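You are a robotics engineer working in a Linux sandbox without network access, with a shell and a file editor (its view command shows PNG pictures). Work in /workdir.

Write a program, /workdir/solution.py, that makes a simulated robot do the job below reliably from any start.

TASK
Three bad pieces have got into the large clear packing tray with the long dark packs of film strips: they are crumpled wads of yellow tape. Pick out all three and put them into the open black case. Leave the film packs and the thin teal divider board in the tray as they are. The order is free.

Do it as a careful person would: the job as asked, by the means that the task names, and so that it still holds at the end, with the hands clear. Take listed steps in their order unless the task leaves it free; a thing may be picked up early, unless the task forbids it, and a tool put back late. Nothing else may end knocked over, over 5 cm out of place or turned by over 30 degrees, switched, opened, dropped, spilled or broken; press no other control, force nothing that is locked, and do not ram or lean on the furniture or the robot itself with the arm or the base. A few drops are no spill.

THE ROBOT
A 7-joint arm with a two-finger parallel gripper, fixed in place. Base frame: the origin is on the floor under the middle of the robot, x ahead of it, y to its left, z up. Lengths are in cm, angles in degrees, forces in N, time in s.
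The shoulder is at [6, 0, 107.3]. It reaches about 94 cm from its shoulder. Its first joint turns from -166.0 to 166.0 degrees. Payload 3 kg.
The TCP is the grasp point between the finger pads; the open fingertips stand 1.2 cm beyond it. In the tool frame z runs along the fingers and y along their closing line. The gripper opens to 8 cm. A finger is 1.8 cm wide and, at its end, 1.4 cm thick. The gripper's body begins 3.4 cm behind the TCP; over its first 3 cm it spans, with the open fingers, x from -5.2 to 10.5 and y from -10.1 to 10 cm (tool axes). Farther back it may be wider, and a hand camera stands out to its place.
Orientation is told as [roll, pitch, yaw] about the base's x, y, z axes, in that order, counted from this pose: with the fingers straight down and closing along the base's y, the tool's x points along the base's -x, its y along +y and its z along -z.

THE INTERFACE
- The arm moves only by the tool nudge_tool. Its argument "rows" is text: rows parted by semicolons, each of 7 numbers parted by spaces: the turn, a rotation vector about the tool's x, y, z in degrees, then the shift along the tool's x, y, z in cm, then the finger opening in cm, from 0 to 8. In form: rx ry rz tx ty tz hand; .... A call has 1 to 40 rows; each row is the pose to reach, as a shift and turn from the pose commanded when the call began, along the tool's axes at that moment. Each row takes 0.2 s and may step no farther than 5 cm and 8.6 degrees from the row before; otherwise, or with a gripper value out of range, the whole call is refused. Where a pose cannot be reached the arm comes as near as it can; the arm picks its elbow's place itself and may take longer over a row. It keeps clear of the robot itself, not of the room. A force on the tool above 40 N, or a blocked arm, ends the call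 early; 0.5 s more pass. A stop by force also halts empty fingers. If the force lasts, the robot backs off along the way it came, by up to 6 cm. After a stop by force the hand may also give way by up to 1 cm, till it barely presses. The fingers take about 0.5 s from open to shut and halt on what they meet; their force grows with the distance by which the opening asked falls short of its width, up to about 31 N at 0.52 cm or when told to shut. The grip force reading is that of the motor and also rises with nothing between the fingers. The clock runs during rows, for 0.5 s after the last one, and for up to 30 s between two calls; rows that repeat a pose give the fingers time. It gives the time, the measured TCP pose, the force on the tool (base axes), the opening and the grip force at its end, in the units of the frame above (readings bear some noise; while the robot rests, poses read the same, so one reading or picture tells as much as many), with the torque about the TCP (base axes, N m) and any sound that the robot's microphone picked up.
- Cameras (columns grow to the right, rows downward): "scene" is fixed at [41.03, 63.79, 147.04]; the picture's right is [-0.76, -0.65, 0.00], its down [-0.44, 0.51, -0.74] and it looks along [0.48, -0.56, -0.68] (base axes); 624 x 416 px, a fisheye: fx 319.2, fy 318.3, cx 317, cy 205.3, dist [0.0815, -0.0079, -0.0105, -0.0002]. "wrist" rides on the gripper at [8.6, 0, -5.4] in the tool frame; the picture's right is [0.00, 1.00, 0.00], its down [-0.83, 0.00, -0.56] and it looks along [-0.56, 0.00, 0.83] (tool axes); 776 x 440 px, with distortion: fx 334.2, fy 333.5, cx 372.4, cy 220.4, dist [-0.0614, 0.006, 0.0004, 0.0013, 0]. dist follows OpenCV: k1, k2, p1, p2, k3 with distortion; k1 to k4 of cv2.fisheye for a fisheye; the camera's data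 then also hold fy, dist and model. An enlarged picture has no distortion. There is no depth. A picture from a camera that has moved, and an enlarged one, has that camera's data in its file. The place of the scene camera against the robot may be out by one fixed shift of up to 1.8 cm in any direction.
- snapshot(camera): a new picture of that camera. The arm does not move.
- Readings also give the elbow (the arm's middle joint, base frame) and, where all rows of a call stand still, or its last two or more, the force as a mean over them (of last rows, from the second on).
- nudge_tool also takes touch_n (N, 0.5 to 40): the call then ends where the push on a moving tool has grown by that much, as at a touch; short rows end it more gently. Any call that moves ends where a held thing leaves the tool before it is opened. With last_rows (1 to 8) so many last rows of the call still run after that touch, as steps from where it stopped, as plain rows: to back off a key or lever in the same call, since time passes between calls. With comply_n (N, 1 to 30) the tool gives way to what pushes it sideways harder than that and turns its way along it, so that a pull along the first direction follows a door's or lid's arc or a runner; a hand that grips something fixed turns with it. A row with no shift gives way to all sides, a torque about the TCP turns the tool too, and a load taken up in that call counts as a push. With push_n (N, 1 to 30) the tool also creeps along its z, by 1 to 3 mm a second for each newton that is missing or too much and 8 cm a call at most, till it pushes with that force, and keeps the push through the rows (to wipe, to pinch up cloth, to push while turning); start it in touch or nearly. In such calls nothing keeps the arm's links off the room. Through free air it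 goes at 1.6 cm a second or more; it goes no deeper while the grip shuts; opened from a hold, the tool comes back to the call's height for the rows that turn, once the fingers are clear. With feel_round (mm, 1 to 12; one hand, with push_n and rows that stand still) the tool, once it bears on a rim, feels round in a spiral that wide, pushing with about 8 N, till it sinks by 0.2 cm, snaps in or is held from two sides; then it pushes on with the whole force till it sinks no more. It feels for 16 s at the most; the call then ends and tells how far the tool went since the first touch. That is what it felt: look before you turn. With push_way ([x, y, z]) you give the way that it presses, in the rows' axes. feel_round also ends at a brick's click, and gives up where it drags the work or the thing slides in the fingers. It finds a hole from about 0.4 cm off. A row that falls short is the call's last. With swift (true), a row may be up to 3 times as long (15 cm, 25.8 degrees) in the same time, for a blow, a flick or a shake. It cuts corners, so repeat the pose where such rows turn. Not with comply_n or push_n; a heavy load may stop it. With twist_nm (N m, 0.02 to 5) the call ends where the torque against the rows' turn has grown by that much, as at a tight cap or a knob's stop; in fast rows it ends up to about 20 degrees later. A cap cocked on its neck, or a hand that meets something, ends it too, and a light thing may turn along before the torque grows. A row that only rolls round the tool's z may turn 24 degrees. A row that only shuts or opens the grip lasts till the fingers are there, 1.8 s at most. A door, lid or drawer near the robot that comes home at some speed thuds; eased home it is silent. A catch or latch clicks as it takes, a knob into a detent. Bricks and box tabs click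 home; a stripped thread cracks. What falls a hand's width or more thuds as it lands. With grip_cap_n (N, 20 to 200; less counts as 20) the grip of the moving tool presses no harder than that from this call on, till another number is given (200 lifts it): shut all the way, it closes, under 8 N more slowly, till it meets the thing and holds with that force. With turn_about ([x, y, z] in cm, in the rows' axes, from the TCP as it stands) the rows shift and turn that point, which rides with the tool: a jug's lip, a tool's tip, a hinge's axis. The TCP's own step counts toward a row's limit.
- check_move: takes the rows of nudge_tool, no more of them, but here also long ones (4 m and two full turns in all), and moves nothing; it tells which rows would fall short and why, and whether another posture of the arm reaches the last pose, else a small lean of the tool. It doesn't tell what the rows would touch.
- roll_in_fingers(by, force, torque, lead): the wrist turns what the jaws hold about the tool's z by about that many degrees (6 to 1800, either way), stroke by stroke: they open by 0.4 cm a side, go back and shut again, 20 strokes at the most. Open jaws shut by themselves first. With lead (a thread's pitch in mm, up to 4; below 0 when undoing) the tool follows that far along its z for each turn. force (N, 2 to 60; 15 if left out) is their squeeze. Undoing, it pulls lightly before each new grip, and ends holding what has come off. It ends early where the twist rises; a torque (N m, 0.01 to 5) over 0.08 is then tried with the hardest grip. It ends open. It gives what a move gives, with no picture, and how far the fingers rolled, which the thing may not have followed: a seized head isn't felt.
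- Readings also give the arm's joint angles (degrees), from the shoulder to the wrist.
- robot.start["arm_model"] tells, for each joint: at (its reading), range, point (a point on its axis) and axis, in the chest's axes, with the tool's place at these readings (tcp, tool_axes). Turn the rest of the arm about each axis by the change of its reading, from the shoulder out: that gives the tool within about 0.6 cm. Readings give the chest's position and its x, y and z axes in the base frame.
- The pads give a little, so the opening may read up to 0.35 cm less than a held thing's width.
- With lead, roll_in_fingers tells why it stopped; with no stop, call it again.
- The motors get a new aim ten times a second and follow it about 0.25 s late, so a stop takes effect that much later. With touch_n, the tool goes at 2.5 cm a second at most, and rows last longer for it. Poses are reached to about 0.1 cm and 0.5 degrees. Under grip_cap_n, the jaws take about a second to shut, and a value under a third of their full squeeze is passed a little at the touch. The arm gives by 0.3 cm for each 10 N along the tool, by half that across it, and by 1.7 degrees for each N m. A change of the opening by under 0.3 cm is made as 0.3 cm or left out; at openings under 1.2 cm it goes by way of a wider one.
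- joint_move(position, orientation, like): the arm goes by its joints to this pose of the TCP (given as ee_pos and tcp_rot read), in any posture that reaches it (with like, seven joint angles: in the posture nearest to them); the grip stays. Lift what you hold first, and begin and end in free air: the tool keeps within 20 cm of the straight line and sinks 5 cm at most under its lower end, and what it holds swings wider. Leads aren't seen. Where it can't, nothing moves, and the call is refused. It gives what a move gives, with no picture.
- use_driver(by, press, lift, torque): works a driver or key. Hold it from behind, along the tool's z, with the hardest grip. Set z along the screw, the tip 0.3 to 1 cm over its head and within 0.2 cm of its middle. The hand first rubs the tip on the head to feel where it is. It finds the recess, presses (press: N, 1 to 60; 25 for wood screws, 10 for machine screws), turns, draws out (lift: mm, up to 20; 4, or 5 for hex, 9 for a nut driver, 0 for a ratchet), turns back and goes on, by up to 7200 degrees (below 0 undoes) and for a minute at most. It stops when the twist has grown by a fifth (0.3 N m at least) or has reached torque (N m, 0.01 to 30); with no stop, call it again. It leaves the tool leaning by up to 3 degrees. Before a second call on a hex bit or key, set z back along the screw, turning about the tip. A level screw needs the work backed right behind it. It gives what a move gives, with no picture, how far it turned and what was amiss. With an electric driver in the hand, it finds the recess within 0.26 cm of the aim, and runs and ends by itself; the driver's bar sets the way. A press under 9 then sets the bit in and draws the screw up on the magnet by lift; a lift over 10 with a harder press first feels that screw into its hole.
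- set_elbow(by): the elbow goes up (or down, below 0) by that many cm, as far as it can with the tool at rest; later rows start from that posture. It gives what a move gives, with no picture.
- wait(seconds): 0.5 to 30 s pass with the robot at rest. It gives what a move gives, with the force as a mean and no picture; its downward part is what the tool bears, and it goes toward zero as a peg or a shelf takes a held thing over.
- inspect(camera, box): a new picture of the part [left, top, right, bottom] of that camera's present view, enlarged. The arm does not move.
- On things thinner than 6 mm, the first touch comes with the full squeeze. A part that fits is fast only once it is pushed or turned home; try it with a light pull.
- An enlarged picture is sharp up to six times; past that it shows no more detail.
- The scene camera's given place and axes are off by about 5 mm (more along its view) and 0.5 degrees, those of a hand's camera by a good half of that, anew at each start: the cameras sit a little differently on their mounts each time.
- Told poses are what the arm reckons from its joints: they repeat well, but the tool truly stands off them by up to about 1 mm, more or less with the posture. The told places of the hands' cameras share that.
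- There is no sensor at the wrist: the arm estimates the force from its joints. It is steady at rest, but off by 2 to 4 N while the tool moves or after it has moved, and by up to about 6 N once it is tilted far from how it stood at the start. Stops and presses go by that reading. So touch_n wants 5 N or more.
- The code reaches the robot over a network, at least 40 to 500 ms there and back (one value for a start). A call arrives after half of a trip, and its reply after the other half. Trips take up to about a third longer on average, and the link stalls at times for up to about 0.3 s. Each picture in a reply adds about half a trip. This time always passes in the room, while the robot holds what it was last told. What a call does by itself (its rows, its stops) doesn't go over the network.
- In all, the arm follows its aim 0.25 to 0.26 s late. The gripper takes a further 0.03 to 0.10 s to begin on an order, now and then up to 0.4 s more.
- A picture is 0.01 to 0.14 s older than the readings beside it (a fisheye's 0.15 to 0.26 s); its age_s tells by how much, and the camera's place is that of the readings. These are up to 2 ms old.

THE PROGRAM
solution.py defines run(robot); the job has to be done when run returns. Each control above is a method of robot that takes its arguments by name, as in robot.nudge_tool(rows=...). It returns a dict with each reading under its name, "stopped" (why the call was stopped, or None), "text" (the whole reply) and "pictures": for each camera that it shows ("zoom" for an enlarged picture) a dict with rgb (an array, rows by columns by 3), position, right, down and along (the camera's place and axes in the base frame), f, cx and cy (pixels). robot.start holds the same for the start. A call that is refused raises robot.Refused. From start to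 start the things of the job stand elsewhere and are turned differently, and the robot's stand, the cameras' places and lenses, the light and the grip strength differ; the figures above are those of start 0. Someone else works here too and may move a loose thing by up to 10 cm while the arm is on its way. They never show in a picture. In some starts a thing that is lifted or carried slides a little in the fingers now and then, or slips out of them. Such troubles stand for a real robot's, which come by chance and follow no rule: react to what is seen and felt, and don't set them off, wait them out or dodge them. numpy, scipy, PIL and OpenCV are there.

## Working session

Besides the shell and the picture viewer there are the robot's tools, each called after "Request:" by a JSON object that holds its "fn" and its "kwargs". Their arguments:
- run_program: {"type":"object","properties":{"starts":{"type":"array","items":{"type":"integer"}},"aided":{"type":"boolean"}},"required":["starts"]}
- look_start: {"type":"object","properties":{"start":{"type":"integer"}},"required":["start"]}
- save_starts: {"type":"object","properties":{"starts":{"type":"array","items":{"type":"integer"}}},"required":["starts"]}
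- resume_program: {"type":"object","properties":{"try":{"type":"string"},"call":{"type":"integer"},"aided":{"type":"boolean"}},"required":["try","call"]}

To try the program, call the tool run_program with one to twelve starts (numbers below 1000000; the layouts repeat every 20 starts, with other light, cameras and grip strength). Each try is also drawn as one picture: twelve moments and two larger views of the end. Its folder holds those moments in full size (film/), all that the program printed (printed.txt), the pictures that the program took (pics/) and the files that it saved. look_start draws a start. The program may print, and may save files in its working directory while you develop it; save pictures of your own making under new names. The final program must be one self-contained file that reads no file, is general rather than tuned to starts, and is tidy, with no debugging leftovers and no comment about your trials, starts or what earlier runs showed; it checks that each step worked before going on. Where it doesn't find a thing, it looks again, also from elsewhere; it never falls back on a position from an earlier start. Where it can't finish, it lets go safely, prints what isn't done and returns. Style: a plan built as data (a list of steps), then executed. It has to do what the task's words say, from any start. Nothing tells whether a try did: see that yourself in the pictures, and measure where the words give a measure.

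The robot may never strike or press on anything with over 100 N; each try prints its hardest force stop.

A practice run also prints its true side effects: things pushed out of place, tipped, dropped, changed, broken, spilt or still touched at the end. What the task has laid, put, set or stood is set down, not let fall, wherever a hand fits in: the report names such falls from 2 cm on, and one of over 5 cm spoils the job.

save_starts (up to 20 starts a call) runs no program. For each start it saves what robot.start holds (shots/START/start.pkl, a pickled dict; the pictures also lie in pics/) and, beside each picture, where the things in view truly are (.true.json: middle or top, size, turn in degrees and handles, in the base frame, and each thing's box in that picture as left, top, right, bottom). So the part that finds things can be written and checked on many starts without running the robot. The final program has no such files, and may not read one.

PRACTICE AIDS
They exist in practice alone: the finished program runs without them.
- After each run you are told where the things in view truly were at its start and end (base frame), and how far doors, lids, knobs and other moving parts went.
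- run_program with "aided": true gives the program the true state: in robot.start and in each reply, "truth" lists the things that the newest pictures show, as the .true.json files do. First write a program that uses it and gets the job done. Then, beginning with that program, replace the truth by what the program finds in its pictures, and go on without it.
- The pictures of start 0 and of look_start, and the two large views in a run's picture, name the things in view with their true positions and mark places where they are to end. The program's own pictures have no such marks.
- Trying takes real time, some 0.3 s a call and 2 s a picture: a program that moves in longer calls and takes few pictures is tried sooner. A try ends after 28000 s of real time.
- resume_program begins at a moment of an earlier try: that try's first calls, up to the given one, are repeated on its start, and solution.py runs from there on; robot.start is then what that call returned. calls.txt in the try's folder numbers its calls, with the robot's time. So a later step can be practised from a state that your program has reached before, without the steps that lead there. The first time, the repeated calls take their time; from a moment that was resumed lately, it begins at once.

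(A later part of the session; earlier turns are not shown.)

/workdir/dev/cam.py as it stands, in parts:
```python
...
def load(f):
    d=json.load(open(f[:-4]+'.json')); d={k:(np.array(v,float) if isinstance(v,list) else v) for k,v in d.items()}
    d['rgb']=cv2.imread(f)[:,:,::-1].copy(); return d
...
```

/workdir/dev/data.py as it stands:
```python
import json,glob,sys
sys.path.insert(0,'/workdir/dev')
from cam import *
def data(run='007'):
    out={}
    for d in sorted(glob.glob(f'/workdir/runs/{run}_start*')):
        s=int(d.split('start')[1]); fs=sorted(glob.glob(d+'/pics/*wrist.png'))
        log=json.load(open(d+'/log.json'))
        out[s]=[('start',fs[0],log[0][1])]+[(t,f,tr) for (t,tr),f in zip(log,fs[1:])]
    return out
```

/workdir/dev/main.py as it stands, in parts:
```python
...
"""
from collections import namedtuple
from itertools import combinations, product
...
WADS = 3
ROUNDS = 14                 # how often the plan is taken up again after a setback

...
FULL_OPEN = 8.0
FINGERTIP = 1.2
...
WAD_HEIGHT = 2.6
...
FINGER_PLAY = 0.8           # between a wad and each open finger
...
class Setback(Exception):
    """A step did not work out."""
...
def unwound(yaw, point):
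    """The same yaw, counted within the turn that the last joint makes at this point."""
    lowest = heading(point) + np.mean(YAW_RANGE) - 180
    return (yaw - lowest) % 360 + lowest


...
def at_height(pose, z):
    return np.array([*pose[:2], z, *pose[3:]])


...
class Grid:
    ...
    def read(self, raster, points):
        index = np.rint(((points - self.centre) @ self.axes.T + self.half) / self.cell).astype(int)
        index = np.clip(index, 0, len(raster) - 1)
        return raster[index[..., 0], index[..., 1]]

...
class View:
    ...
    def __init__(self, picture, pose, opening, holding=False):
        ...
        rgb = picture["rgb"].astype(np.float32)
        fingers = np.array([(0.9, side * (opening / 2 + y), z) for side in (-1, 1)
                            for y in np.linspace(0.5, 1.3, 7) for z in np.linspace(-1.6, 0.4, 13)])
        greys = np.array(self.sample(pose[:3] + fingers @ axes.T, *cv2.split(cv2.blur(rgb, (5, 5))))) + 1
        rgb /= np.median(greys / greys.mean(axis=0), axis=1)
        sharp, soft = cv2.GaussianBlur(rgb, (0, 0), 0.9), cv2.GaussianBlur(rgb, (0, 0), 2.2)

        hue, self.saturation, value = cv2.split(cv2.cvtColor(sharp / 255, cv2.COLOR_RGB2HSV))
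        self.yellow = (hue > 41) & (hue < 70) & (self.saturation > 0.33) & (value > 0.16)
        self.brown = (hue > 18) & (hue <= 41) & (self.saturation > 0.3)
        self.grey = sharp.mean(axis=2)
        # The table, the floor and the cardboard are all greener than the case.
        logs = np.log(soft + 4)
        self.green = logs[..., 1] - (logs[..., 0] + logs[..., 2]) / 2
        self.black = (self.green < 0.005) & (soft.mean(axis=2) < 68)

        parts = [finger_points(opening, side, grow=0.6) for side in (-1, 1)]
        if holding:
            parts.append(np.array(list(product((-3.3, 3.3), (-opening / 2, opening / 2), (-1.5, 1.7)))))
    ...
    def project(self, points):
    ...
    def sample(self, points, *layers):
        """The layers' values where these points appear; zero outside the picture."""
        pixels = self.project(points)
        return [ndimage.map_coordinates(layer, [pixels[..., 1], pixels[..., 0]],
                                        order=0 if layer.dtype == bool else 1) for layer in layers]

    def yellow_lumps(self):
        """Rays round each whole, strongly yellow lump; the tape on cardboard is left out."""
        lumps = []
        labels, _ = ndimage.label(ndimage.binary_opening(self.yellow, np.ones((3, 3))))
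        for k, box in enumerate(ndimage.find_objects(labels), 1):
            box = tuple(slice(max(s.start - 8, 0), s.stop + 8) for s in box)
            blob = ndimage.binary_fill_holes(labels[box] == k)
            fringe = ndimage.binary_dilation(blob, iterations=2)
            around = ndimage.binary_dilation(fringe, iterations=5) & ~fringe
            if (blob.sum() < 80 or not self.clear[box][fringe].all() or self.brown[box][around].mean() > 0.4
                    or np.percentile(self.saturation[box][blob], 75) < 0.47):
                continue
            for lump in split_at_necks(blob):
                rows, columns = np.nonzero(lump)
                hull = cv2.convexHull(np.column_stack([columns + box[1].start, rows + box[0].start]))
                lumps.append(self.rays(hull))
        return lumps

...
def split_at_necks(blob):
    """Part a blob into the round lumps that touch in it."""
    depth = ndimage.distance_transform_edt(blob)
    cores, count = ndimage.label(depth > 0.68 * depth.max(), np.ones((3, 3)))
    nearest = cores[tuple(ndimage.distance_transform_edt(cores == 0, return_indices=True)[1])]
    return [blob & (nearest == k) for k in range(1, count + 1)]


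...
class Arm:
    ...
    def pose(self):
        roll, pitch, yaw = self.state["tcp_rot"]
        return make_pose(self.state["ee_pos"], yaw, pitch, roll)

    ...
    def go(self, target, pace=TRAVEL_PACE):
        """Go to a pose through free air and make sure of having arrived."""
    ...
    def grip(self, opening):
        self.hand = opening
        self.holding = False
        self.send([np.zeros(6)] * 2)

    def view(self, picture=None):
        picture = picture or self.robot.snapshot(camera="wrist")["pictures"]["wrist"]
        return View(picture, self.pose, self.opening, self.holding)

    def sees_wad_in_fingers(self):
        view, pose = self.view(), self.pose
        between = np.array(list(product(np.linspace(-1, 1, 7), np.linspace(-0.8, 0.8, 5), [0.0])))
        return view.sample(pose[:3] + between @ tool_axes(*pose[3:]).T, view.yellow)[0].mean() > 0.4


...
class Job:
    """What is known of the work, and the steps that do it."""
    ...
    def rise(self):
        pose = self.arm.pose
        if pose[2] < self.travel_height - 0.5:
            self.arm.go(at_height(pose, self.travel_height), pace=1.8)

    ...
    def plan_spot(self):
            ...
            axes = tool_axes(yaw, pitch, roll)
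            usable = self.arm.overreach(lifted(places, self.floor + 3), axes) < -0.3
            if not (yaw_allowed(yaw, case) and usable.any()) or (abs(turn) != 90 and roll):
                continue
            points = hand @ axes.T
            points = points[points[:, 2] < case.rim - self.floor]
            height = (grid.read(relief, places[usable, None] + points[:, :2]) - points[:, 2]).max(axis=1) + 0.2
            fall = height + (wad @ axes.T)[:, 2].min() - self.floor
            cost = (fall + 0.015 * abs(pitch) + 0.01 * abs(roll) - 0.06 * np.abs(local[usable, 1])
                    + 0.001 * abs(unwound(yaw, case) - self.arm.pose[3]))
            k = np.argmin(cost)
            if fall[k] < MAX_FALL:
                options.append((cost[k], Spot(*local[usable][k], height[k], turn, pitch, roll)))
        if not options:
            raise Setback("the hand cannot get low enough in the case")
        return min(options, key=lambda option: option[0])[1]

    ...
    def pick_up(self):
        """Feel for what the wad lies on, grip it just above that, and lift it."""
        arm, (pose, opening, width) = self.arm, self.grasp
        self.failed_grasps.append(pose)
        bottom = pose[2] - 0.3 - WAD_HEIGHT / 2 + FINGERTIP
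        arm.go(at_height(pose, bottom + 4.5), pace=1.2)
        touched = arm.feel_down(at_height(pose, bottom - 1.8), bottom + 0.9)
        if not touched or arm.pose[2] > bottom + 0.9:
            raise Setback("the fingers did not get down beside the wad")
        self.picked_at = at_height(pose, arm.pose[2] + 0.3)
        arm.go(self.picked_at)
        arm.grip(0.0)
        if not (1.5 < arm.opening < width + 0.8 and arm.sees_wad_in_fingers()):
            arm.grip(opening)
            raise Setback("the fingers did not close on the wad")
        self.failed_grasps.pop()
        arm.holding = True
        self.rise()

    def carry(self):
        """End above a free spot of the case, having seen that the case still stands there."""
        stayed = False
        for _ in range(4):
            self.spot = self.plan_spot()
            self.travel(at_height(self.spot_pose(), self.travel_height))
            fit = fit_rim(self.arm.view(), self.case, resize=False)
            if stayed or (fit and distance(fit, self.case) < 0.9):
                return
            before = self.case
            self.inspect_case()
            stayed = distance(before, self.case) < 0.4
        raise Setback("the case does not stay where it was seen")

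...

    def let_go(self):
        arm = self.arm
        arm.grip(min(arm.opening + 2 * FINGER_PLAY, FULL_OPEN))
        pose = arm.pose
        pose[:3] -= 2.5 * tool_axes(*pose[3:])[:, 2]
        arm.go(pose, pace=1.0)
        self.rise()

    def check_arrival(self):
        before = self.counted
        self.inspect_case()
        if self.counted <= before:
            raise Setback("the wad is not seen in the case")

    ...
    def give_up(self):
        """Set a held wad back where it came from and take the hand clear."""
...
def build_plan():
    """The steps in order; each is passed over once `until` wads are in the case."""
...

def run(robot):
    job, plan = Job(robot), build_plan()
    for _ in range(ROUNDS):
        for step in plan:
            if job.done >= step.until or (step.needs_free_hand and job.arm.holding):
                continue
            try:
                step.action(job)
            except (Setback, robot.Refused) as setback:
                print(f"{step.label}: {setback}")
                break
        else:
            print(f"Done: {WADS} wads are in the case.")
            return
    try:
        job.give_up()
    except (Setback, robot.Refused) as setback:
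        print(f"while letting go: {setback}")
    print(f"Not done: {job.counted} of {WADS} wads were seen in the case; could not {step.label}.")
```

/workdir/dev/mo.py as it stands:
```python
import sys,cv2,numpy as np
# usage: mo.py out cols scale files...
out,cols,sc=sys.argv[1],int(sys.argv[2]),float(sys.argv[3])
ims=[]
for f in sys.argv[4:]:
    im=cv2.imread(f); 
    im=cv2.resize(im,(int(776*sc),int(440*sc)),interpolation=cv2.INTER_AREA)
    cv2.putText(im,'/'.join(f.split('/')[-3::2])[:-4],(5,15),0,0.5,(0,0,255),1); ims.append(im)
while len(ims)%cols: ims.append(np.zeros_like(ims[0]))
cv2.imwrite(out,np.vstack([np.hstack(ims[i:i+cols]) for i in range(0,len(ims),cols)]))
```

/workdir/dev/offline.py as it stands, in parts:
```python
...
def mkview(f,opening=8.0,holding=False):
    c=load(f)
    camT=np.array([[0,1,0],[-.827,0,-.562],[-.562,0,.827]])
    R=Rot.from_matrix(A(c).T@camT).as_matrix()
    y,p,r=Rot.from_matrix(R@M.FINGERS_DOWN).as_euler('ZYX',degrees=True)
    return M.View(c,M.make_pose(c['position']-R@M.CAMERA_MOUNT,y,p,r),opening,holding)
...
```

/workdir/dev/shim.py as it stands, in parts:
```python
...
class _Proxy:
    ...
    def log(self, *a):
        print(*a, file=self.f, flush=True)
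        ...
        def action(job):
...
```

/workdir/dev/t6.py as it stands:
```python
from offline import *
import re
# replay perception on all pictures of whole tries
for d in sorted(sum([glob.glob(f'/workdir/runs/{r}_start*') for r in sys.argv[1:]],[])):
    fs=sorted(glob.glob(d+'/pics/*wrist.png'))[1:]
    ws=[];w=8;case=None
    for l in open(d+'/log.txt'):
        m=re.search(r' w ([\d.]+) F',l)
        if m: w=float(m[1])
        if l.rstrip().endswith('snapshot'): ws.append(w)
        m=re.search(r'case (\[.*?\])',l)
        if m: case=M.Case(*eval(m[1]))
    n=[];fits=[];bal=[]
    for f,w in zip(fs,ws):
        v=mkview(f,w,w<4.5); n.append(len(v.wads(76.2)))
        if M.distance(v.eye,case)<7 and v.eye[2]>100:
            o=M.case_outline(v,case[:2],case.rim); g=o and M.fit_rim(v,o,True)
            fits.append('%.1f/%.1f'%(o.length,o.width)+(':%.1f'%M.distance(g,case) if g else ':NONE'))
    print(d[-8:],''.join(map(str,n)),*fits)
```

```bash
cd /workdir/dev && python - <<'E'
s=open('main.py').read()
def rep(a,b):
    global s
    assert s.count(a)==1,(s.count(a),a)
    s=s.replace(a,b)
rep('''        self.yellow = (hue > 41) & (hue < 70) & (self.saturation > 0.33) & (value > 0.16)
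        self.brown = (hue > 18) & (hue <= 41) & (self.saturation > 0.3)
''','''        self.yellow = (hue > 41.5) & (hue < 70) & (self.saturation > 0.33) & (value > 0.16)
''')
old=s[s.index('        """Rays round each whole, strongly yellow lump'):s.index("            for lump in split_at_necks(blob):")]
rep(old,'''        """Rays round each strongly yellow lump that is wholly in view."""
        lumps = []
        labels, _ = ndimage.label(ndimage.binary_opening(self.yellow, np.ones((3, 3))))
        for k, box in enumerate(ndimage.find_objects(labels), 1):
            box = tuple(slice(max(s.start - 3, 0), s.stop + 3) for s in box)
            blob = ndimage.binary_fill_holes(labels[box] == k)
            whole = self.clear[box][ndimage.binary_dilation(blob, iterations=2)].all()
            if not whole or blob.sum() < 80 or np.percentile(self.saturation[box][blob], 75) < 0.45:
                continue
''')
old=s[s.index("        if not touched or arm.pose[2] > bottom + 0.9:"):s.index("    def carry(self):")]
rep(old,'''        if not touched or arm.pose[2] > bottom + 1.2:
            raise Setback("the fingers did not get down beside the wad")
        felt_level = arm.pose[2] - FINGERTIP + WAD_HEIGHT / 2
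        self.picked_at = at_height(pose, arm.pose[2] + 0.3)
        arm.go(self.picked_at)
        if not arm.sees_wad_in_fingers():
            raise Setback("the wad is not between the fingers")
        arm.grip(0.0)
        if not (1.5 < arm.opening < width + 0.8 and arm.sees_wad_in_fingers()):
            arm.grip(opening)
            raise Setback("the fingers did not close on the wad")
        self.failed_grasps.pop()
        if abs(felt_level - self.level) < 1.2:
            self.level = felt_level
        arm.holding = True
        self.rise()

''')
old=s[s.index("    def let_go(self):"):s.index("    def check_arrival(self):")]
rep(old,'''    def let_go(self):
        self.arm.grip(min(self.arm.opening + 2 * FINGER_PLAY, FULL_OPEN))
        self.rise()

''')
rep("self.arm.go(at_height(pose, self.travel_height), pace=1.8)","self.arm.go(at_height(pose, self.travel_height), pace=1.4)")
rep('''            cost = (fall + 0.015 * abs(pitch) + 0.01 * abs(roll) - 0.06 * np.abs(local[usable, 1])
                    + 0.001 * abs(unwound(yaw, case) - self.arm.pose[3]))
''','''            crowding = grid.read(relief, places[usable, None] + (wad @ axes.T)[:, :2]).mean(axis=1) - self.floor
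            cost = (fall + 0.5 * crowding + 0.015 * abs(pitch) + 0.01 * abs(roll)
                    - 0.06 * np.abs(local[usable, 1]) + 0.001 * abs(unwound(yaw, case) - self.arm.pose[3]))
''')
rep("ROUNDS = 14                 # how often the plan is taken up again after a setback","PATIENCE = 5                # how often one step may fail before the job is given up")
rep("from collections import namedtuple","from collections import Counter, namedtuple")
old=s[s.index("def run(robot):"):]
rep(old,'''def execute(plan, job, refused):
    """Work through the plan, taking it up again after each setback; gives the step that could not be done."""
    setbacks = Counter()
    while True:
        for step in plan:
            if job.done >= step.until or (step.needs_free_hand and job.arm.holding):
                continue
            try:
                step.action(job)
            except (Setback, refused) as setback:
                print(f"{step.label}: {setback}")
                setbacks[step.label] += 1
                if setbacks[step.label] == PATIENCE:
                    return step
                break
        else:
            return None


def run(robot):
    job = Job(robot)
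    failed = execute(build_plan(), job, robot.Refused)
    if failed is None:
        print(f"Done: {WADS} wads are in the case.")
        return
    try:
        job.give_up()
    except (Setback, robot.Refused) as setback:
        print(f"while letting go: {setback}")
    print(f"Not done: could not {failed.label}; {job.counted} of {WADS} wads were seen in the case.")
''')
open('main.py','w').write(s)
E
grep -n brown main.py; python t2.py | cut -c1-170 | sed -n '1p;5p;8p'; python t6.py 010 | cut -c1-50; cat main.py shim.py > ../solution.py
```

```text
0 [80.6, 18.4] [[3.6, 2.4, 77.5, -90.0, 0.0, 14.0], [-3.6, 2.4, 77.5, -90.0, 0.0, -14.0], [-3.6, -3.2, 77.8, 90.0, 8.0, 14.0]] 1.2s
4 [88.5, 17.4] [[-4.1, 2.4, 78.9, -90.0, -16.0, -8.0], [-5.6, -0.8, 79.2, 0.0, -8.0, 0.0], [0.5, 1.6, 79.6, 135.0, 16.0, 0.0]] 0.4s
8 [84.1, 14.9] [[3.6, 2.4, 77.5, -90.0, 0.0, 14.0], [-4.1, 2.4, 77.7, -90.0, 0.0, -14.0], [3.6, -3.2, 78.2, 90.0, 16.0, -14.0]] 1.0s
start101 32000021333001110121100332 18.8/14.1:0.1 
start102 320000210011111101231100332 19.0/14.1:0.0
start103 32000022001110121100332 18.7/14.1:0.0 19.
start104 33000021001110121100312 18.5/14.4:0.0 18.
start105 33000000021001110121100322 18.5/13.9:0.1 
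start106 33000021001110121100322 18.7/14.0:0.0 18.
start107 33000021001110121101132 18.4/14.1:0.0 18.
start108 330000210011111101221101312 18.7/13.9:0.1
start109 33000021001110121011100112 19.1/14.4:0.1 
start110 33000022001110121100312 18.4/14.0:0.1 18.
```

Request:
{"fn": "run_program", "kwargs": {"starts": [111,112,113,114,115,116,117,118,119,120,121,122]}}

```text
start 111: the program ran to its end; ended at 147 s after 84 calls; force stops 0; side effects: none; picture: runs/011_start111/film.png
truly, at the start (base frame, cm): wad of used tape middle [43.8, 33.9, 76.2], turned -45.0 degrees; storage case middle [77.1, 14.9, 78.3], turned 45.0 degrees; wad of used tape middle [36.8, 50.8, 76.3], turned -45.0 degrees; wad of used tape middle [54.5, 36.1, 76.1], turned -45.0 degrees; divider board middle [36.5, 52.5, 75.0], turned -59.0 degrees
truly, at the end (base frame, cm): wad of used tape middle [76.0, 10.2, 76.2], turned -30.0 degrees; storage case middle [77.1, 14.9, 78.3], turned 45.0 degrees; wad of used tape middle [81.7, 16.4, 76.0], turned -43.0 degrees; divider board middle [36.5, 52.5, 75.0], turned -59.0 degrees
Done: 3 wads are in the case.

start 112: the program ran to its end; ended at 156 s after 80 calls; force stops 0; side effects: none; picture: runs/011_start112/film.png
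truly, at the start (base frame, cm): wad of used tape middle [50.9, 33.9, 76.2], turned -45.0 degrees; storage case middle [84.1, 14.8, 78.3], turned 45.0 degrees; wad of used tape middle [43.9, 50.8, 76.3], turned -45.0 degrees; wad of used tape middle [61.5, 36.1, 76.1], turned -45.0 degrees
truly, at the end (base frame, cm): wad of used tape middle [88.8, 16.2, 76.2], turned -31.0 degrees; storage case middle [84.1, 14.8, 78.3], turned 45.0 degrees; divider board middle [43.6, 52.5, 75.0], turned -59.0 degrees
Done: 3 wads are in the case.

start 113: the program ran to its end; ended at 154 s after 90 calls; force stops 0; side effects: none; picture: runs/011_start113/film.png
truly, at the start (base frame, cm): wad of used tape middle [47.4, 30.4, 76.2], turned -45.0 degrees; storage case middle [80.6, 11.3, 78.3], turned 45.0 degrees; wad of used tape middle [40.4, 47.3, 76.3], turned -45.0 degrees; wad of used tape middle [58.0, 32.5, 76.1], turned -45.0 degrees
truly, at the end (base frame, cm): wad of used tape middle [85.6, 12.8, 76.2], turned -31.0 degrees; storage case middle [80.6, 11.3, 78.3], turned 45.0 degrees; wad of used tape middle [82.0, 17.2, 76.0], turned 131.0 degrees; wad of used tape middle [80.1, 7.5, 76.1], turned -27.0 degrees; divider board middle [40.1, 49.0, 75.0], turned -60.0 degrees
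pick up wad 3: the wad is not between the fingers
Done: 3 wads are in the case.

start 114: the program ran to its end; ended at 152 s after 86 calls; force stops 0; side effects: none; picture: runs/011_start114/film.png
truly, at the start (base frame, cm): wad of used tape middle [50.9, 33.9, 76.2], turned -45.0 degrees; storage case middle [84.1, 14.8, 78.3], turned 45.0 degrees; wad of used tape middle [43.9, 50.8, 76.3], turned -45.0 degrees; wad of used tape middle [61.5, 36.1, 76.1], turned -45.0 degrees; divider board middle [43.6, 52.5, 75.0], turned -59.0 degrees
truly, at the end (base frame, cm): wad of used tape middle [81.1, 12.0, 76.2], turned -47.0 degrees; storage case middle [84.4, 15.0, 78.3], turned 45.0 degrees; wad of used tape middle [88.0, 14.6, 76.0], turned -37.0 degrees; wad of used tape middle [83.9, 19.5, 76.1], turned 128.0 degrees; divider board middle [43.6, 52.6, 75.0], turned -60.0 degrees
Done: 3 wads are in the case.

start 115: the program ran to its end; ended at 134 s after 76 calls; force stops 0; side effects: none; picture: runs/011_start115/film.png
truly, at the start (base frame, cm): wad of used tape middle [47.4, 30.4, 76.2], turned -45.0 degrees; storage case middle [80.6, 11.3, 78.3], turned 45.0 degrees; wad of used tape middle [40.4, 47.3, 76.3], turned -45.0 degrees; wad of used tape middle [58.0, 32.5, 76.1], turned -45.0 degrees; divider board middle [40.1, 49.0, 75.0], turned -59.0 degrees
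truly, at the end (base frame, cm): wad of used tape middle [85.1, 11.8, 76.2], turned -38.0 degrees; storage case middle [80.6, 11.3, 78.3], turned 45.0 degrees; wad of used tape middle [79.1, 6.7, 76.1], turned -34.0 degrees; divider board middle [40.1, 49.0, 75.0], turned -59.0 degrees
Done: 3 wads are in the case.

start 116: the program ran to its end; ended at 212 s after 104 calls; force stops 0; side effects: none; picture: runs/011_start116/film.png
truly, at the start (base frame, cm): wad of used tape middle [50.9, 33.9, 76.2], turned -45.0 degrees; storage case middle [84.1, 14.9, 78.3], turned 45.0 degrees; wad of used tape middle [43.9, 50.8, 76.3], turned -45.0 degrees; wad of used tape middle [61.5, 36.1, 76.1], turned -45.0 degrees
truly, at the end (base frame, cm): wad of used tape middle [78.9, 13.9, 76.2], turned 129.0 degrees; storage case middle [84.1, 14.9, 78.3], turned 45.0 degrees; wad of used tape middle [82.7, 9.9, 76.0], turned 98.0 degrees; wad of used tape middle [87.4, 16.9, 76.1], turned -30.0 degrees; divider board middle [43.7, 52.6, 75.0], turned -59.0 degrees
pick up wad 3: the wad is not between the fingers
pick up wad 3: the wad is not between the fingers
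Done: 3 wads are in the case.

start 117: the program ran to its end; ended at 153 s after 76 calls; force stops 0; side effects: none; picture: runs/011_start117/film.png
truly, at the start (base frame, cm): wad of used tape middle [47.4, 30.4, 76.2], turned -45.0 degrees; storage case middle [80.6, 11.3, 78.3], turned 45.0 degrees; wad of used tape middle [40.4, 47.3, 76.3], turned -45.0 degrees; wad of used tape middle [58.0, 32.5, 76.1], turned -45.0 degrees
truly, at the end (base frame, cm): wad of used tape middle [85.3, 13.0, 76.2], turned -40.0 degrees; storage case middle [80.6, 11.3, 78.3], turned 45.0 degrees; wad of used tape middle [81.1, 15.3, 76.0], turned 143.0 degrees; wad of used tape middle [79.5, 7.1, 76.1], turned -35.0 degrees; divider board middle [40.1, 49.0, 75.0], turned -60.0 degrees
Done: 3 wads are in the case.

start 118: the program ran to its end; ended at 235 s after 134 calls; force stops 0; side effects: none; picture: runs/011_start118/film.png
truly, at the start (base frame, cm): wad of used tape middle [47.4, 30.4, 76.2], turned -45.0 degrees; storage case middle [80.6, 11.3, 78.3], turned 45.0 degrees; wad of used tape middle [40.4, 47.3, 76.3], turned -45.0 degrees; wad of used tape middle [58.0, 32.5, 76.1], turned -45.0 degrees
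truly, at the end (base frame, cm): wad of used tape middle [86.1, 12.5, 76.2], turned -36.0 degrees; storage case middle [80.7, 11.4, 78.3], turned 45.0 degrees; wad of used tape middle [80.7, 6.8, 76.1], turned -25.0 degrees; divider board middle [40.1, 49.1, 75.0], turned -59.0 degrees
pick up wad 3: the wad is not between the fingers
see that no wad is left: a wad still lies outside the case
pick up wad 3: the wad is not between the fingers
see that no wad is left: a wad still lies outside the case
pick up wad 3: the wad is not between the fingers
see that no wad is left: a wad still lies outside the case
Done: 3 wads are in the case.

start 119: the program ran to its end; ended at 203 s after 102 calls; force stops 0; side effects: none; picture: runs/011_start119/film.png
truly, at the start (base frame, cm): wad of used tape middle [47.4, 30.4, 76.2], turned -45.0 degrees; storage case middle [80.6, 11.3, 78.3], turned 45.0 degrees; wad of used tape middle [40.4, 47.3, 76.3], turned -45.0 degrees; wad of used tape middle [58.0, 32.6, 76.1], turned -45.0 degrees
truly, at the end (base frame, cm): wad of used tape middle [79.6, 7.2, 76.2], turned -61.0 degrees; storage case middle [80.6, 11.3, 78.3], turned 45.0 degrees; wad of used tape middle [84.9, 12.5, 76.1], turned -38.0 degrees; divider board middle [40.1, 49.0, 75.0], turned -60.0 degrees
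pick up wad 1: the wad is not between the fingers
pick up wad 2: the wad is not between the fingers
Done: 3 wads are in the case.

start 120: the program ran to its end; ended at 176 s after 80 calls; force stops 0; side effects: none; picture: runs/011_start120/film.png
truly, at the start (base frame, cm): wad of used tape middle [47.4, 37.4, 76.2], turned -45.0 degrees; storage case middle [80.6, 18.4, 78.3], turned 45.0 degrees; wad of used tape middle [40.4, 54.3, 76.3], turned -45.0 degrees; wad of used tape middle [58.0, 39.6, 76.1], turned -45.0 degrees; divider board middle [40.1, 56.0, 75.0], turned -59.0 degrees
truly, at the end (base frame, cm): wad of used tape middle [78.4, 14.2, 76.2], turned -35.0 degrees; storage case middle [80.6, 18.4, 78.3], turned 45.0 degrees; wad of used tape middle [85.2, 19.5, 76.1], turned -35.0 degrees; divider board middle [40.1, 56.1, 75.0], turned -60.0 degrees
Done: 3 wads are in the case.

start 121: the program ran to its end; ended at 201 s after 118 calls; force stops 0; side effects: none; picture: runs/011_start121/film.png
truly, at the start (base frame, cm): wad of used tape middle [47.4, 30.4, 76.2], turned -45.0 degrees; storage case middle [77.1, 11.5, 78.3], turned -134.0 degrees; wad of used tape middle [40.4, 47.3, 76.3], turned -45.0 degrees; wad of used tape middle [58.0, 32.5, 76.1], turned -45.0 degrees
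truly, at the end (base frame, cm): wad of used tape middle [78.5, 14.2, 76.2], turned -48.0 degrees; storage case middle [77.3, 11.7, 78.3], turned -134.0 degrees; wad of used tape middle [77.5, 7.5, 76.1], turned -32.0 degrees; divider board middle [40.1, 49.0, 75.0], turned -60.0 degrees
pick up wad 3: the wad is not between the fingers
pick up wad 3: the wad is not between the fingers
see that no wad is left: a wad still lies outside the case
Done: 3 wads are in the case.

start 122: the program ran to its end; ended at 279 s after 156 calls; force stops 0; side effects: none; picture: runs/011_start122/film.png
truly, at the start (base frame, cm): wad of used tape middle [47.4, 23.3, 76.2], turned -45.0 degrees; storage case middle [80.6, 4.2, 78.3], turned 45.0 degrees; wad of used tape middle [40.4, 40.2, 76.3], turned -45.0 degrees; wad of used tape middle [58.0, 25.5, 76.1], turned -45.0 degrees
truly, at the end (base frame, cm): wad of used tape middle [85.5, 5.8, 76.2], turned -43.0 degrees; storage case middle [80.6, 4.3, 78.3], turned 45.0 degrees; wad of used tape middle [79.7, 0.0, 76.1], turned -39.0 degrees; divider board middle [40.1, 42.1, 75.0], turned -59.0 degrees
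pick up wad 3: the fingers did not close on the wad
pick up wad 3: the wad is not between the fingers
see that no wad is left: a wad still lies outside the case
pick up wad 3: the wad is not between the fingers
see that no wad is left: a wad still lies outside the case
pick up wad 3: the fingers did not close on the wad
see that no wad is left: a wad still lies outside the case
Done: 3 wads are in the case.
```

```bash
cd /workdir && cat > dev/fails.py <<'E'
import sys,glob,re,subprocess
out=[]
for d in sorted(sum([glob.glob(f'/workdir/runs/{r}_start*') for r in sys.argv[1:]],[])):
    fs=sorted(glob.glob(d+'/pics/*wrist.png'))[1:]; k=-1
    for l in open(d+'/log.txt'):
        if l.rstrip().endswith('snapshot'): k+=1
        if l.startswith('!!') and 'outside' not in l: out.append(fs[k])
subprocess.run(['python','/workdir/dev/mo.py','/workdir/dev/a.png','4','0.42']+out)
E
python dev/fails.py 011; cd runs; for s in 114 121; do echo "## $s"; grep -A6 '== set wad' 011_start$s/log.txt | grep -E ' T |level' | sed 's/loose.*counted//; s/grasp.*//' | cut -c1-170; done
```

```text
## 114
32 t59 rows 25 T [83.48, 19.0, 77.63] [8.5, -0.2, -44.2] w 3.38 F [1.3, -0.4, 1.7] stopped in row 25: the force on the tool changed by as much as was ask
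   level 76.23 case [83.81, 14.88, 45.5, 19.07, 14.15, 81.14]  0 spot [2.56, 3.18, 77.0, -90.0, 0.0, 8.0] 
52 t96 rows 24 T [81.73, 12.74, 77.78] [8.4, 0.0, 135.3] w 4.16 F [1.1, -0.6, 2.5] stopped in row 24: the force on the tool changed by as much as was ask
   level 76.23 case [83.9, 14.91, 45.25, 19.07, 14.15, 81.14]  1 spot [-3.07, 0.0, 77.11, 90.0, 0.0, 8.0] 
78 t140 rows 24 T [87.47, 15.06, 77.88] [-8.5, 8.3, 135.9] w 3.38 F [-0.2, -0.2, 2.2] stopped in row 24: the force on the tool changed by as much as was ask
   level 76.55 case [83.86, 14.92, 45.5, 19.07, 14.15, 81.14]  2 spot [2.56, -2.38, 77.31, 90.0, 8.0, -8.0] 
## 121
28 t45 rows 25 T [77.23, 7.66, 77.74] [8.1, 0.0, 136.5] w 3.38 F [-0.1, 0.7, 0.3] stopped in row 25: the force on the tool changed by as much as was ask
   level 76.2 case [76.67, 11.68, 46.25, 19.02, 14.08, 81.16]  0 spot [-2.55, -3.14, 77.02, 90.0, 0.0, 8.0] 
54 t85 rows 25 T [77.88, 14.11, 77.64] [-8.1, 0.1, 136.6] w 4.14 F [-2.1, -1.5, 2.8] stopped in row 25: the force on the tool changed by as much as was ask
   level 76.21 case [76.69, 11.73, 46.26, 19.02, 14.08, 81.16]  1 spot [2.55, 0.79, 77.02, 90.0, 0.0, -8.0] 
110 t187 rows 24 T [72.07, 11.41, 77.85] [8.3, 0.2, 136.1] w 3.53 F [-0.7, -0.1, -1.4] stopped in row 24: the force on the tool changed by as much as was ask
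   level 76.54 case [76.77, 11.86, 46.07, 19.02, 14.08, 81.16]  3 spot [-3.56, 3.14, 77.26, 90.0, 0.0, 8.0] 
```

View /workdir/dev/a.png

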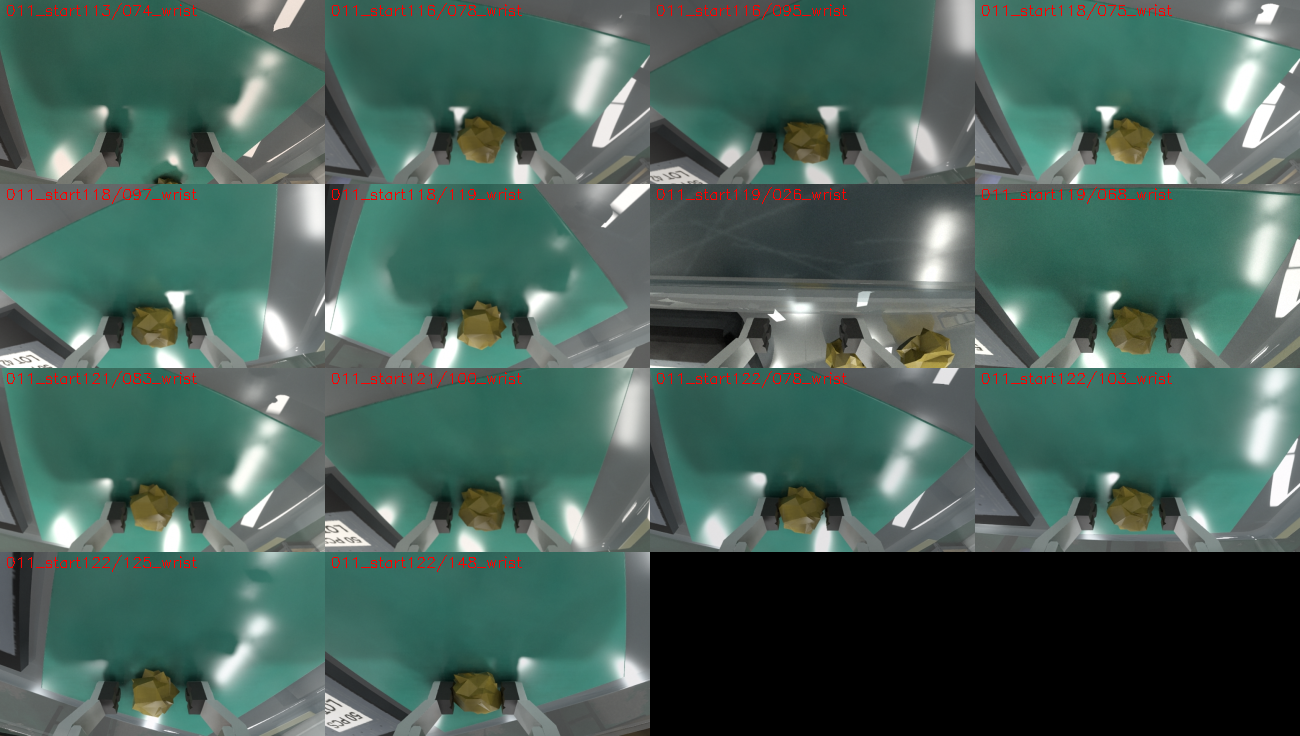

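```bash
cd /workdir/dev && cat > t9.py <<'E'
from offline import *
from scipy import ndimage
import re
def gains(f,w):
    v=mkview(f,w); c=load(f); rgb=c['rgb'].astype(np.float32)
    camT=np.array([[0,1,0],[-.827,0,-.562],[-.562,0,.827]]); R=Rot.from_matrix(A(c).T@camT).as_matrix(); p=c['position']-R@M.CAMERA_MOUNT
    fingers=np.array([(0.9,side*(w/2+y),z) for side in (-1,1) for y in np.linspace(.5,1.3,7) for z in np.linspace(-1.6,.4,13)])
    g=np.array(v.sample(p+fingers@R.T,*cv2.split(cv2.blur(rgb,(5,5)))))+1
    return np.median(g/g.mean(0),axis=1),rgb,v.project(p+fingers@R.T),np.median(g)
for d in ['011_start122','011_start118']:
    d='/workdir/runs/'+d; fs=sorted(glob.glob(d+'/pics/*wrist.png'))
    ws=[8];w=8
    for l in open(d+'/log.txt'):
        m=re.search(r' w ([\d.]+) F',l)
        if m: w=float(m[1])
        if l.rstrip().endswith('snapshot'): ws.append(w)
    g0=gains(fs[0],8)[0]
    for f,w in list(zip(fs,ws))[:25]:
        g,rgb,px,lv=gains(f,w); out=[]
        h,s,val=cv2.split(cv2.cvtColor((cv2.GaussianBlur(rgb,(0,0),.9)/g0/255).astype(np.float32),cv2.COLOR_RGB2HSV))
        m=ndimage.binary_erosion((h>36)&(h<70)&(s>.4),iterations=2)
        if m.sum()<100: continue
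        for G in (g0,g):
            h=cv2.cvtColor((cv2.GaussianBlur(rgb,(0,0),.9)/G/255).astype(np.float32),cv2.COLOR_RGB2HSV)[...,0]; out.append(np.percentile(h[m],[5,50]).round(1))
        print(f[-13:-10],'z%.0f'%load(f)['position'][2],(g/g0).round(3)*100,int(lv),*out)
f='/workdir/runs/011_start122/pics/103_wrist.png'; g,rgb,px,_=gains(f,5.0); im=cv2.resize(rgb[:,:,::-1].astype(np.uint8)[250:,200:550],None,fx=3,fy=3)
for p in px: cv2.circle(im,tuple(((p-[200,250])*3).astype(int)),1,(0,0,255))
cv2.imwrite('a.png',im)
E
python t9.py
```

```text
000 z109 [100. 100. 100.] 156 [36.7 37.9] [36.7 37.9]
002 z121 [100.1 100.  100. ] 150 [37.3 38.2] [37.5 38.3]
005 z122 [100.5  99.7  99.8] 200 [37.3 37.9] [38.  38.6]
010 z105 [101.1 100.1  98.8] 129 [45.6 46.5] [46.3 47.2]
012 z105 [100.9 100.2  99.1] 155 [45.  46.4] [45.5 46.9]
014 z105 [101.  100.2  99. ] 140 [45.6 46.6] [46.3 47.2]
017 z99 [100.2 100.2  99.6] 140 [46.4 47.5] [46.4 47.5]
020 z88 [ 99.7 100.3 100. ] 137 [45.9 47.2] [45.4 46.8]
025 z82 [ 99.9 100.3  99.7] 136 [45.3 46.7] [44.8 46.3]
027 z82 [100.  100.4  99.5] 125 [45.2 46.7] [44.7 46.4]
031 z92 [101.7 100.3  98.2] 140 [44.8 46.2] [45.8 47.1]
040 z105 [101.1 100.2  98.9] 131 [46.3 47.1] [46.9 47.7]
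042 z99 [100.3 100.2  99.6] 143 [46.6 47.6] [46.6 47.5]
046 z88 [ 99.9 100.3  99.8] 133 [45.8 47.2] [45.3 46.8]
051 z82 [100.6 100.5  99.2] 127 [45.  46.4] [44.9 46.4]
053 z82 [100.9 100.5  98.9] 116 [44.9 46.4] [45.  46.6]
057 z92 [102.3 100.2  97.4] 142 [44.9 46. ] [46.4 47.5]
064 z105 [101.1 100.1  99. ] 139 [46.2 47.1] [46.9 47.7]
068 z99 [100.2 100.3  99.5] 132 [47.1 47.9] [46.9 47.8]
071 z88 [ 99.1 100.9  99.9] 121 [46.1 48.1] [44.3 46.6]
076 z82 [ 97.6 102.4 100. ] 114 [45.2 47.9] [40.3 43.9]
078 z82 [ 97.1 102.4 100. ] 112 [45. 48.] [39.4 43.7]
083 z105 [101.2 100.2  98.8] 139 [46.1 47. ] [46.8 47.7]
086 z121 [100.1 100.1  99.8] 148 [45.1 47. ] [45.1 47.1]
000 z119 [100. 100. 100.] 166 [36.8 38.1] [36.8 38.1]
002 z121 [100.3 100.   99.8] 161 [37.  37.6] [37.1 37.7]
005 z121 [100.6  99.7  99.8] 224 [37.2 38.1] [37.9 38.8]
010 z104 [101.2 100.2  98.7] 152 [45.6 46.4] [46.3 47.1]
012 z104 [101.2 100.2  98.7] 154 [45.1 46. ] [45.8 46.7]
014 z104 [101.2 100.2  98.7] 143 [45.7 46.2] [46.4 46.9]
017 z98 [100.3 100.1  99.6] 166 [46.4 47.4] [46.4 47.5]
020 z88 [ 99.8 100.3 100. ] 138 [45.7 47. ] [45.2 46.6]
025 z82 [ 99.9 100.4  99.8] 124 [44.9 46.5] [44.3 46.1]
027 z82 [100.2 100.4  99.5] 142 [45.1 46.5] [44.8 46.2]
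031 z92 [102.3 100.2  97.6] 174 [44.6 46. ] [46.2 47.4]
039 z104 [101.2 100.2  98.6] 154 [46.  46.7] [46.6 47.4]
041 z99 [100.4 100.3  99.5] 150 [46.4 47.4] [46.4 47.4]
045 z88 [ 99.9 100.4  99.9] 146 [45.6 47.1] [45.1 46.7]
050 z82 [ 99.5 100.5 100.1] 125 [44.8 46.2] [43.7 45.3]
052 z82 [100.1 100.5  99.5] 128 [44.8 46.2] [44.2 45.8]
056 z92 [102.8 100.2  97. ] 163 [44.7 45.7] [46.5 47.5]
063 z104 [101.2 100.2  98.7] 159 [46.  46.8] [46.7 47.5]
067 z99 [ 99.9 100.5  99.8] 138 [46.8 47.8] [46.2 47.3]
070 z88 [ 98.  101.4 100.5] 144 [45.9 48. ] [42.6 45.1]
075 z82 [ 95.9 102.8 101.1] 141 [45.  47.8] [38.5 42.3]
079 z105 [101.3 100.2  98.7] 164 [45.9 46.8] [46.6 47.5]
081 z121 [100.5  99.8  99.9] 208 [37.4 38. ] [38.  38.6]
084 z122 [100.2 100.1  99.8] 154 [45.8 46.9] [45.9 47. ]
```

View /workdir/dev/a.png

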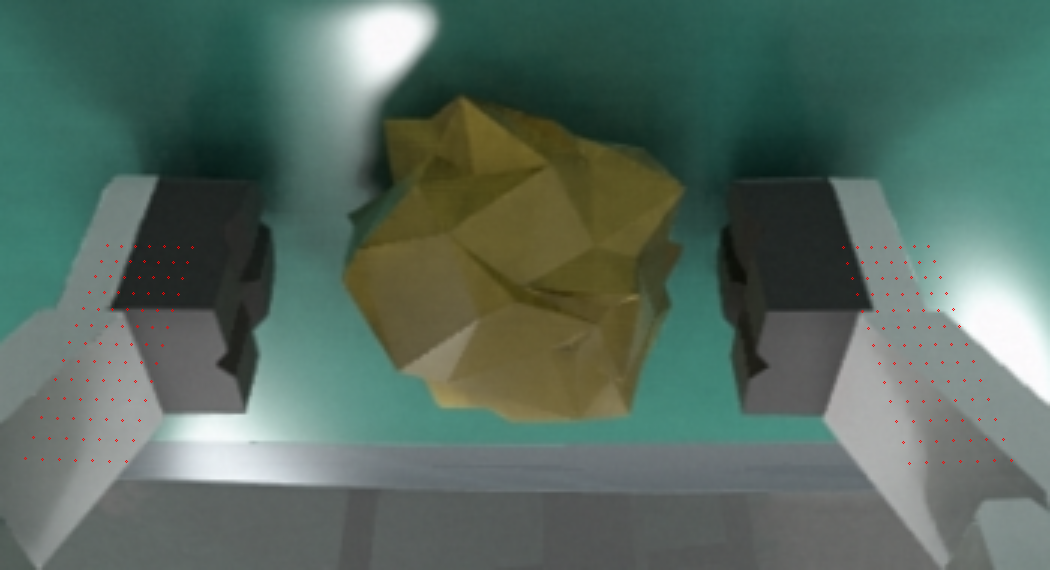

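```bash
cd /workdir/dev && cat > t10.py <<'E'
import glob,re,numpy as np
for d in sorted(glob.glob('/workdir/runs/01[01]_start*')):
    L=open(d+'/log.txt').read()
    lv=float(re.search(r'level ([\d.]+)',L)[1]); rim=eval(re.search(r'case (\[.*?\])',L)[1])[5]
    out=[]
    for blk in L.split('== ')[1:]:
        if blk.startswith('pick up'):
            z=[eval(m)[2] for m in re.findall(r'T (\[.*?\])',blk)][-1]; g=eval(re.search(r'grasp \((\[.*?\])',blk)[1])[2]
            out.append((z,z-(g-.4)))
    felt=out[0][0]+.1
    print(d[-3:],'lv %.2f rim %+.2f corrected %+.2f'%(lv,rim-82.1,rim+felt-lv-82.1),'touch-bottom',np.round([o[1] for o in out],1))
E
python t10.py
```

```text
101 lv 76.00 rim -0.12 corrected +0.11 touch-bottom [0.1 0.  0.4]
102 lv 75.80 rim -0.30 corrected +0.18 touch-bottom [ 0.1  0.1  0.5 -0. ]
103 lv 76.42 rim +0.34 corrected +0.13 touch-bottom [ 0.1 -0.1  0.3]
104 lv 76.07 rim -0.02 corrected +0.11 touch-bottom [ 0.  -0.1  0.3]
105 lv 75.85 rim -0.03 corrected +0.35 touch-bottom [0.  0.  0.3]
106 lv 75.54 rim -0.10 corrected +0.80 touch-bottom [0.6 0.  0.4]
107 lv 76.59 rim +0.66 corrected +0.30 touch-bottom [-0.1 -0.2  0.1]
108 lv 75.75 rim -0.28 corrected +0.21 touch-bottom [ 0.1  1.9  0.5 -0.1]
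109 lv 75.71 rim -0.55 corrected -0.02 touch-bottom [0.2 0.1 0.5]
110 lv 75.94 rim +0.15 corrected +0.49 touch-bottom [-0.  -0.   0.4]
111 lv 76.18 rim -0.04 corrected +0.08 touch-bottom [-0.1  0.2 -0.1]
112 lv 76.16 rim -0.06 corrected -0.02 touch-bottom [0.1 0.  0.3]
113 lv 75.85 rim +0.10 corrected +0.45 touch-bottom [ 0.  -0.   0.4  0.5]
114 lv 75.54 rim -0.96 corrected -0.27 touch-bottom [0.2 0.1 0.5]
115 lv 75.72 rim -0.43 corrected +0.07 touch-bottom [ 0.1 -0.1  0.4]
116 lv 75.32 rim -0.42 corrected +0.51 touch-bottom [0.1 0.1 0.4 0.3 0. ]
117 lv 75.98 rim -0.34 corrected -0.10 touch-bottom [0.2 0.1 0.5]
118 lv 75.37 rim -0.90 corrected -0.05 touch-bottom [ 0.2 -0.   0.5  0.4  0.3  0.2]
119 lv 76.34 rim +0.07 corrected -0.06 touch-bottom [-0.  -0.1  0.3 -0.1  0.2]
120 lv 75.96 rim +0.37 corrected +0.61 touch-bottom [ 0.  -0.2  0.2]
121 lv 75.12 rim -0.94 corrected +0.14 touch-bottom [ 0.1  0.2  0.6  0.2 -0.1]
122 lv 75.83 rim -0.49 corrected -0.09 touch-bottom [0.3 0.1 0.4 0.7 0.5 0.7 0.3]
```

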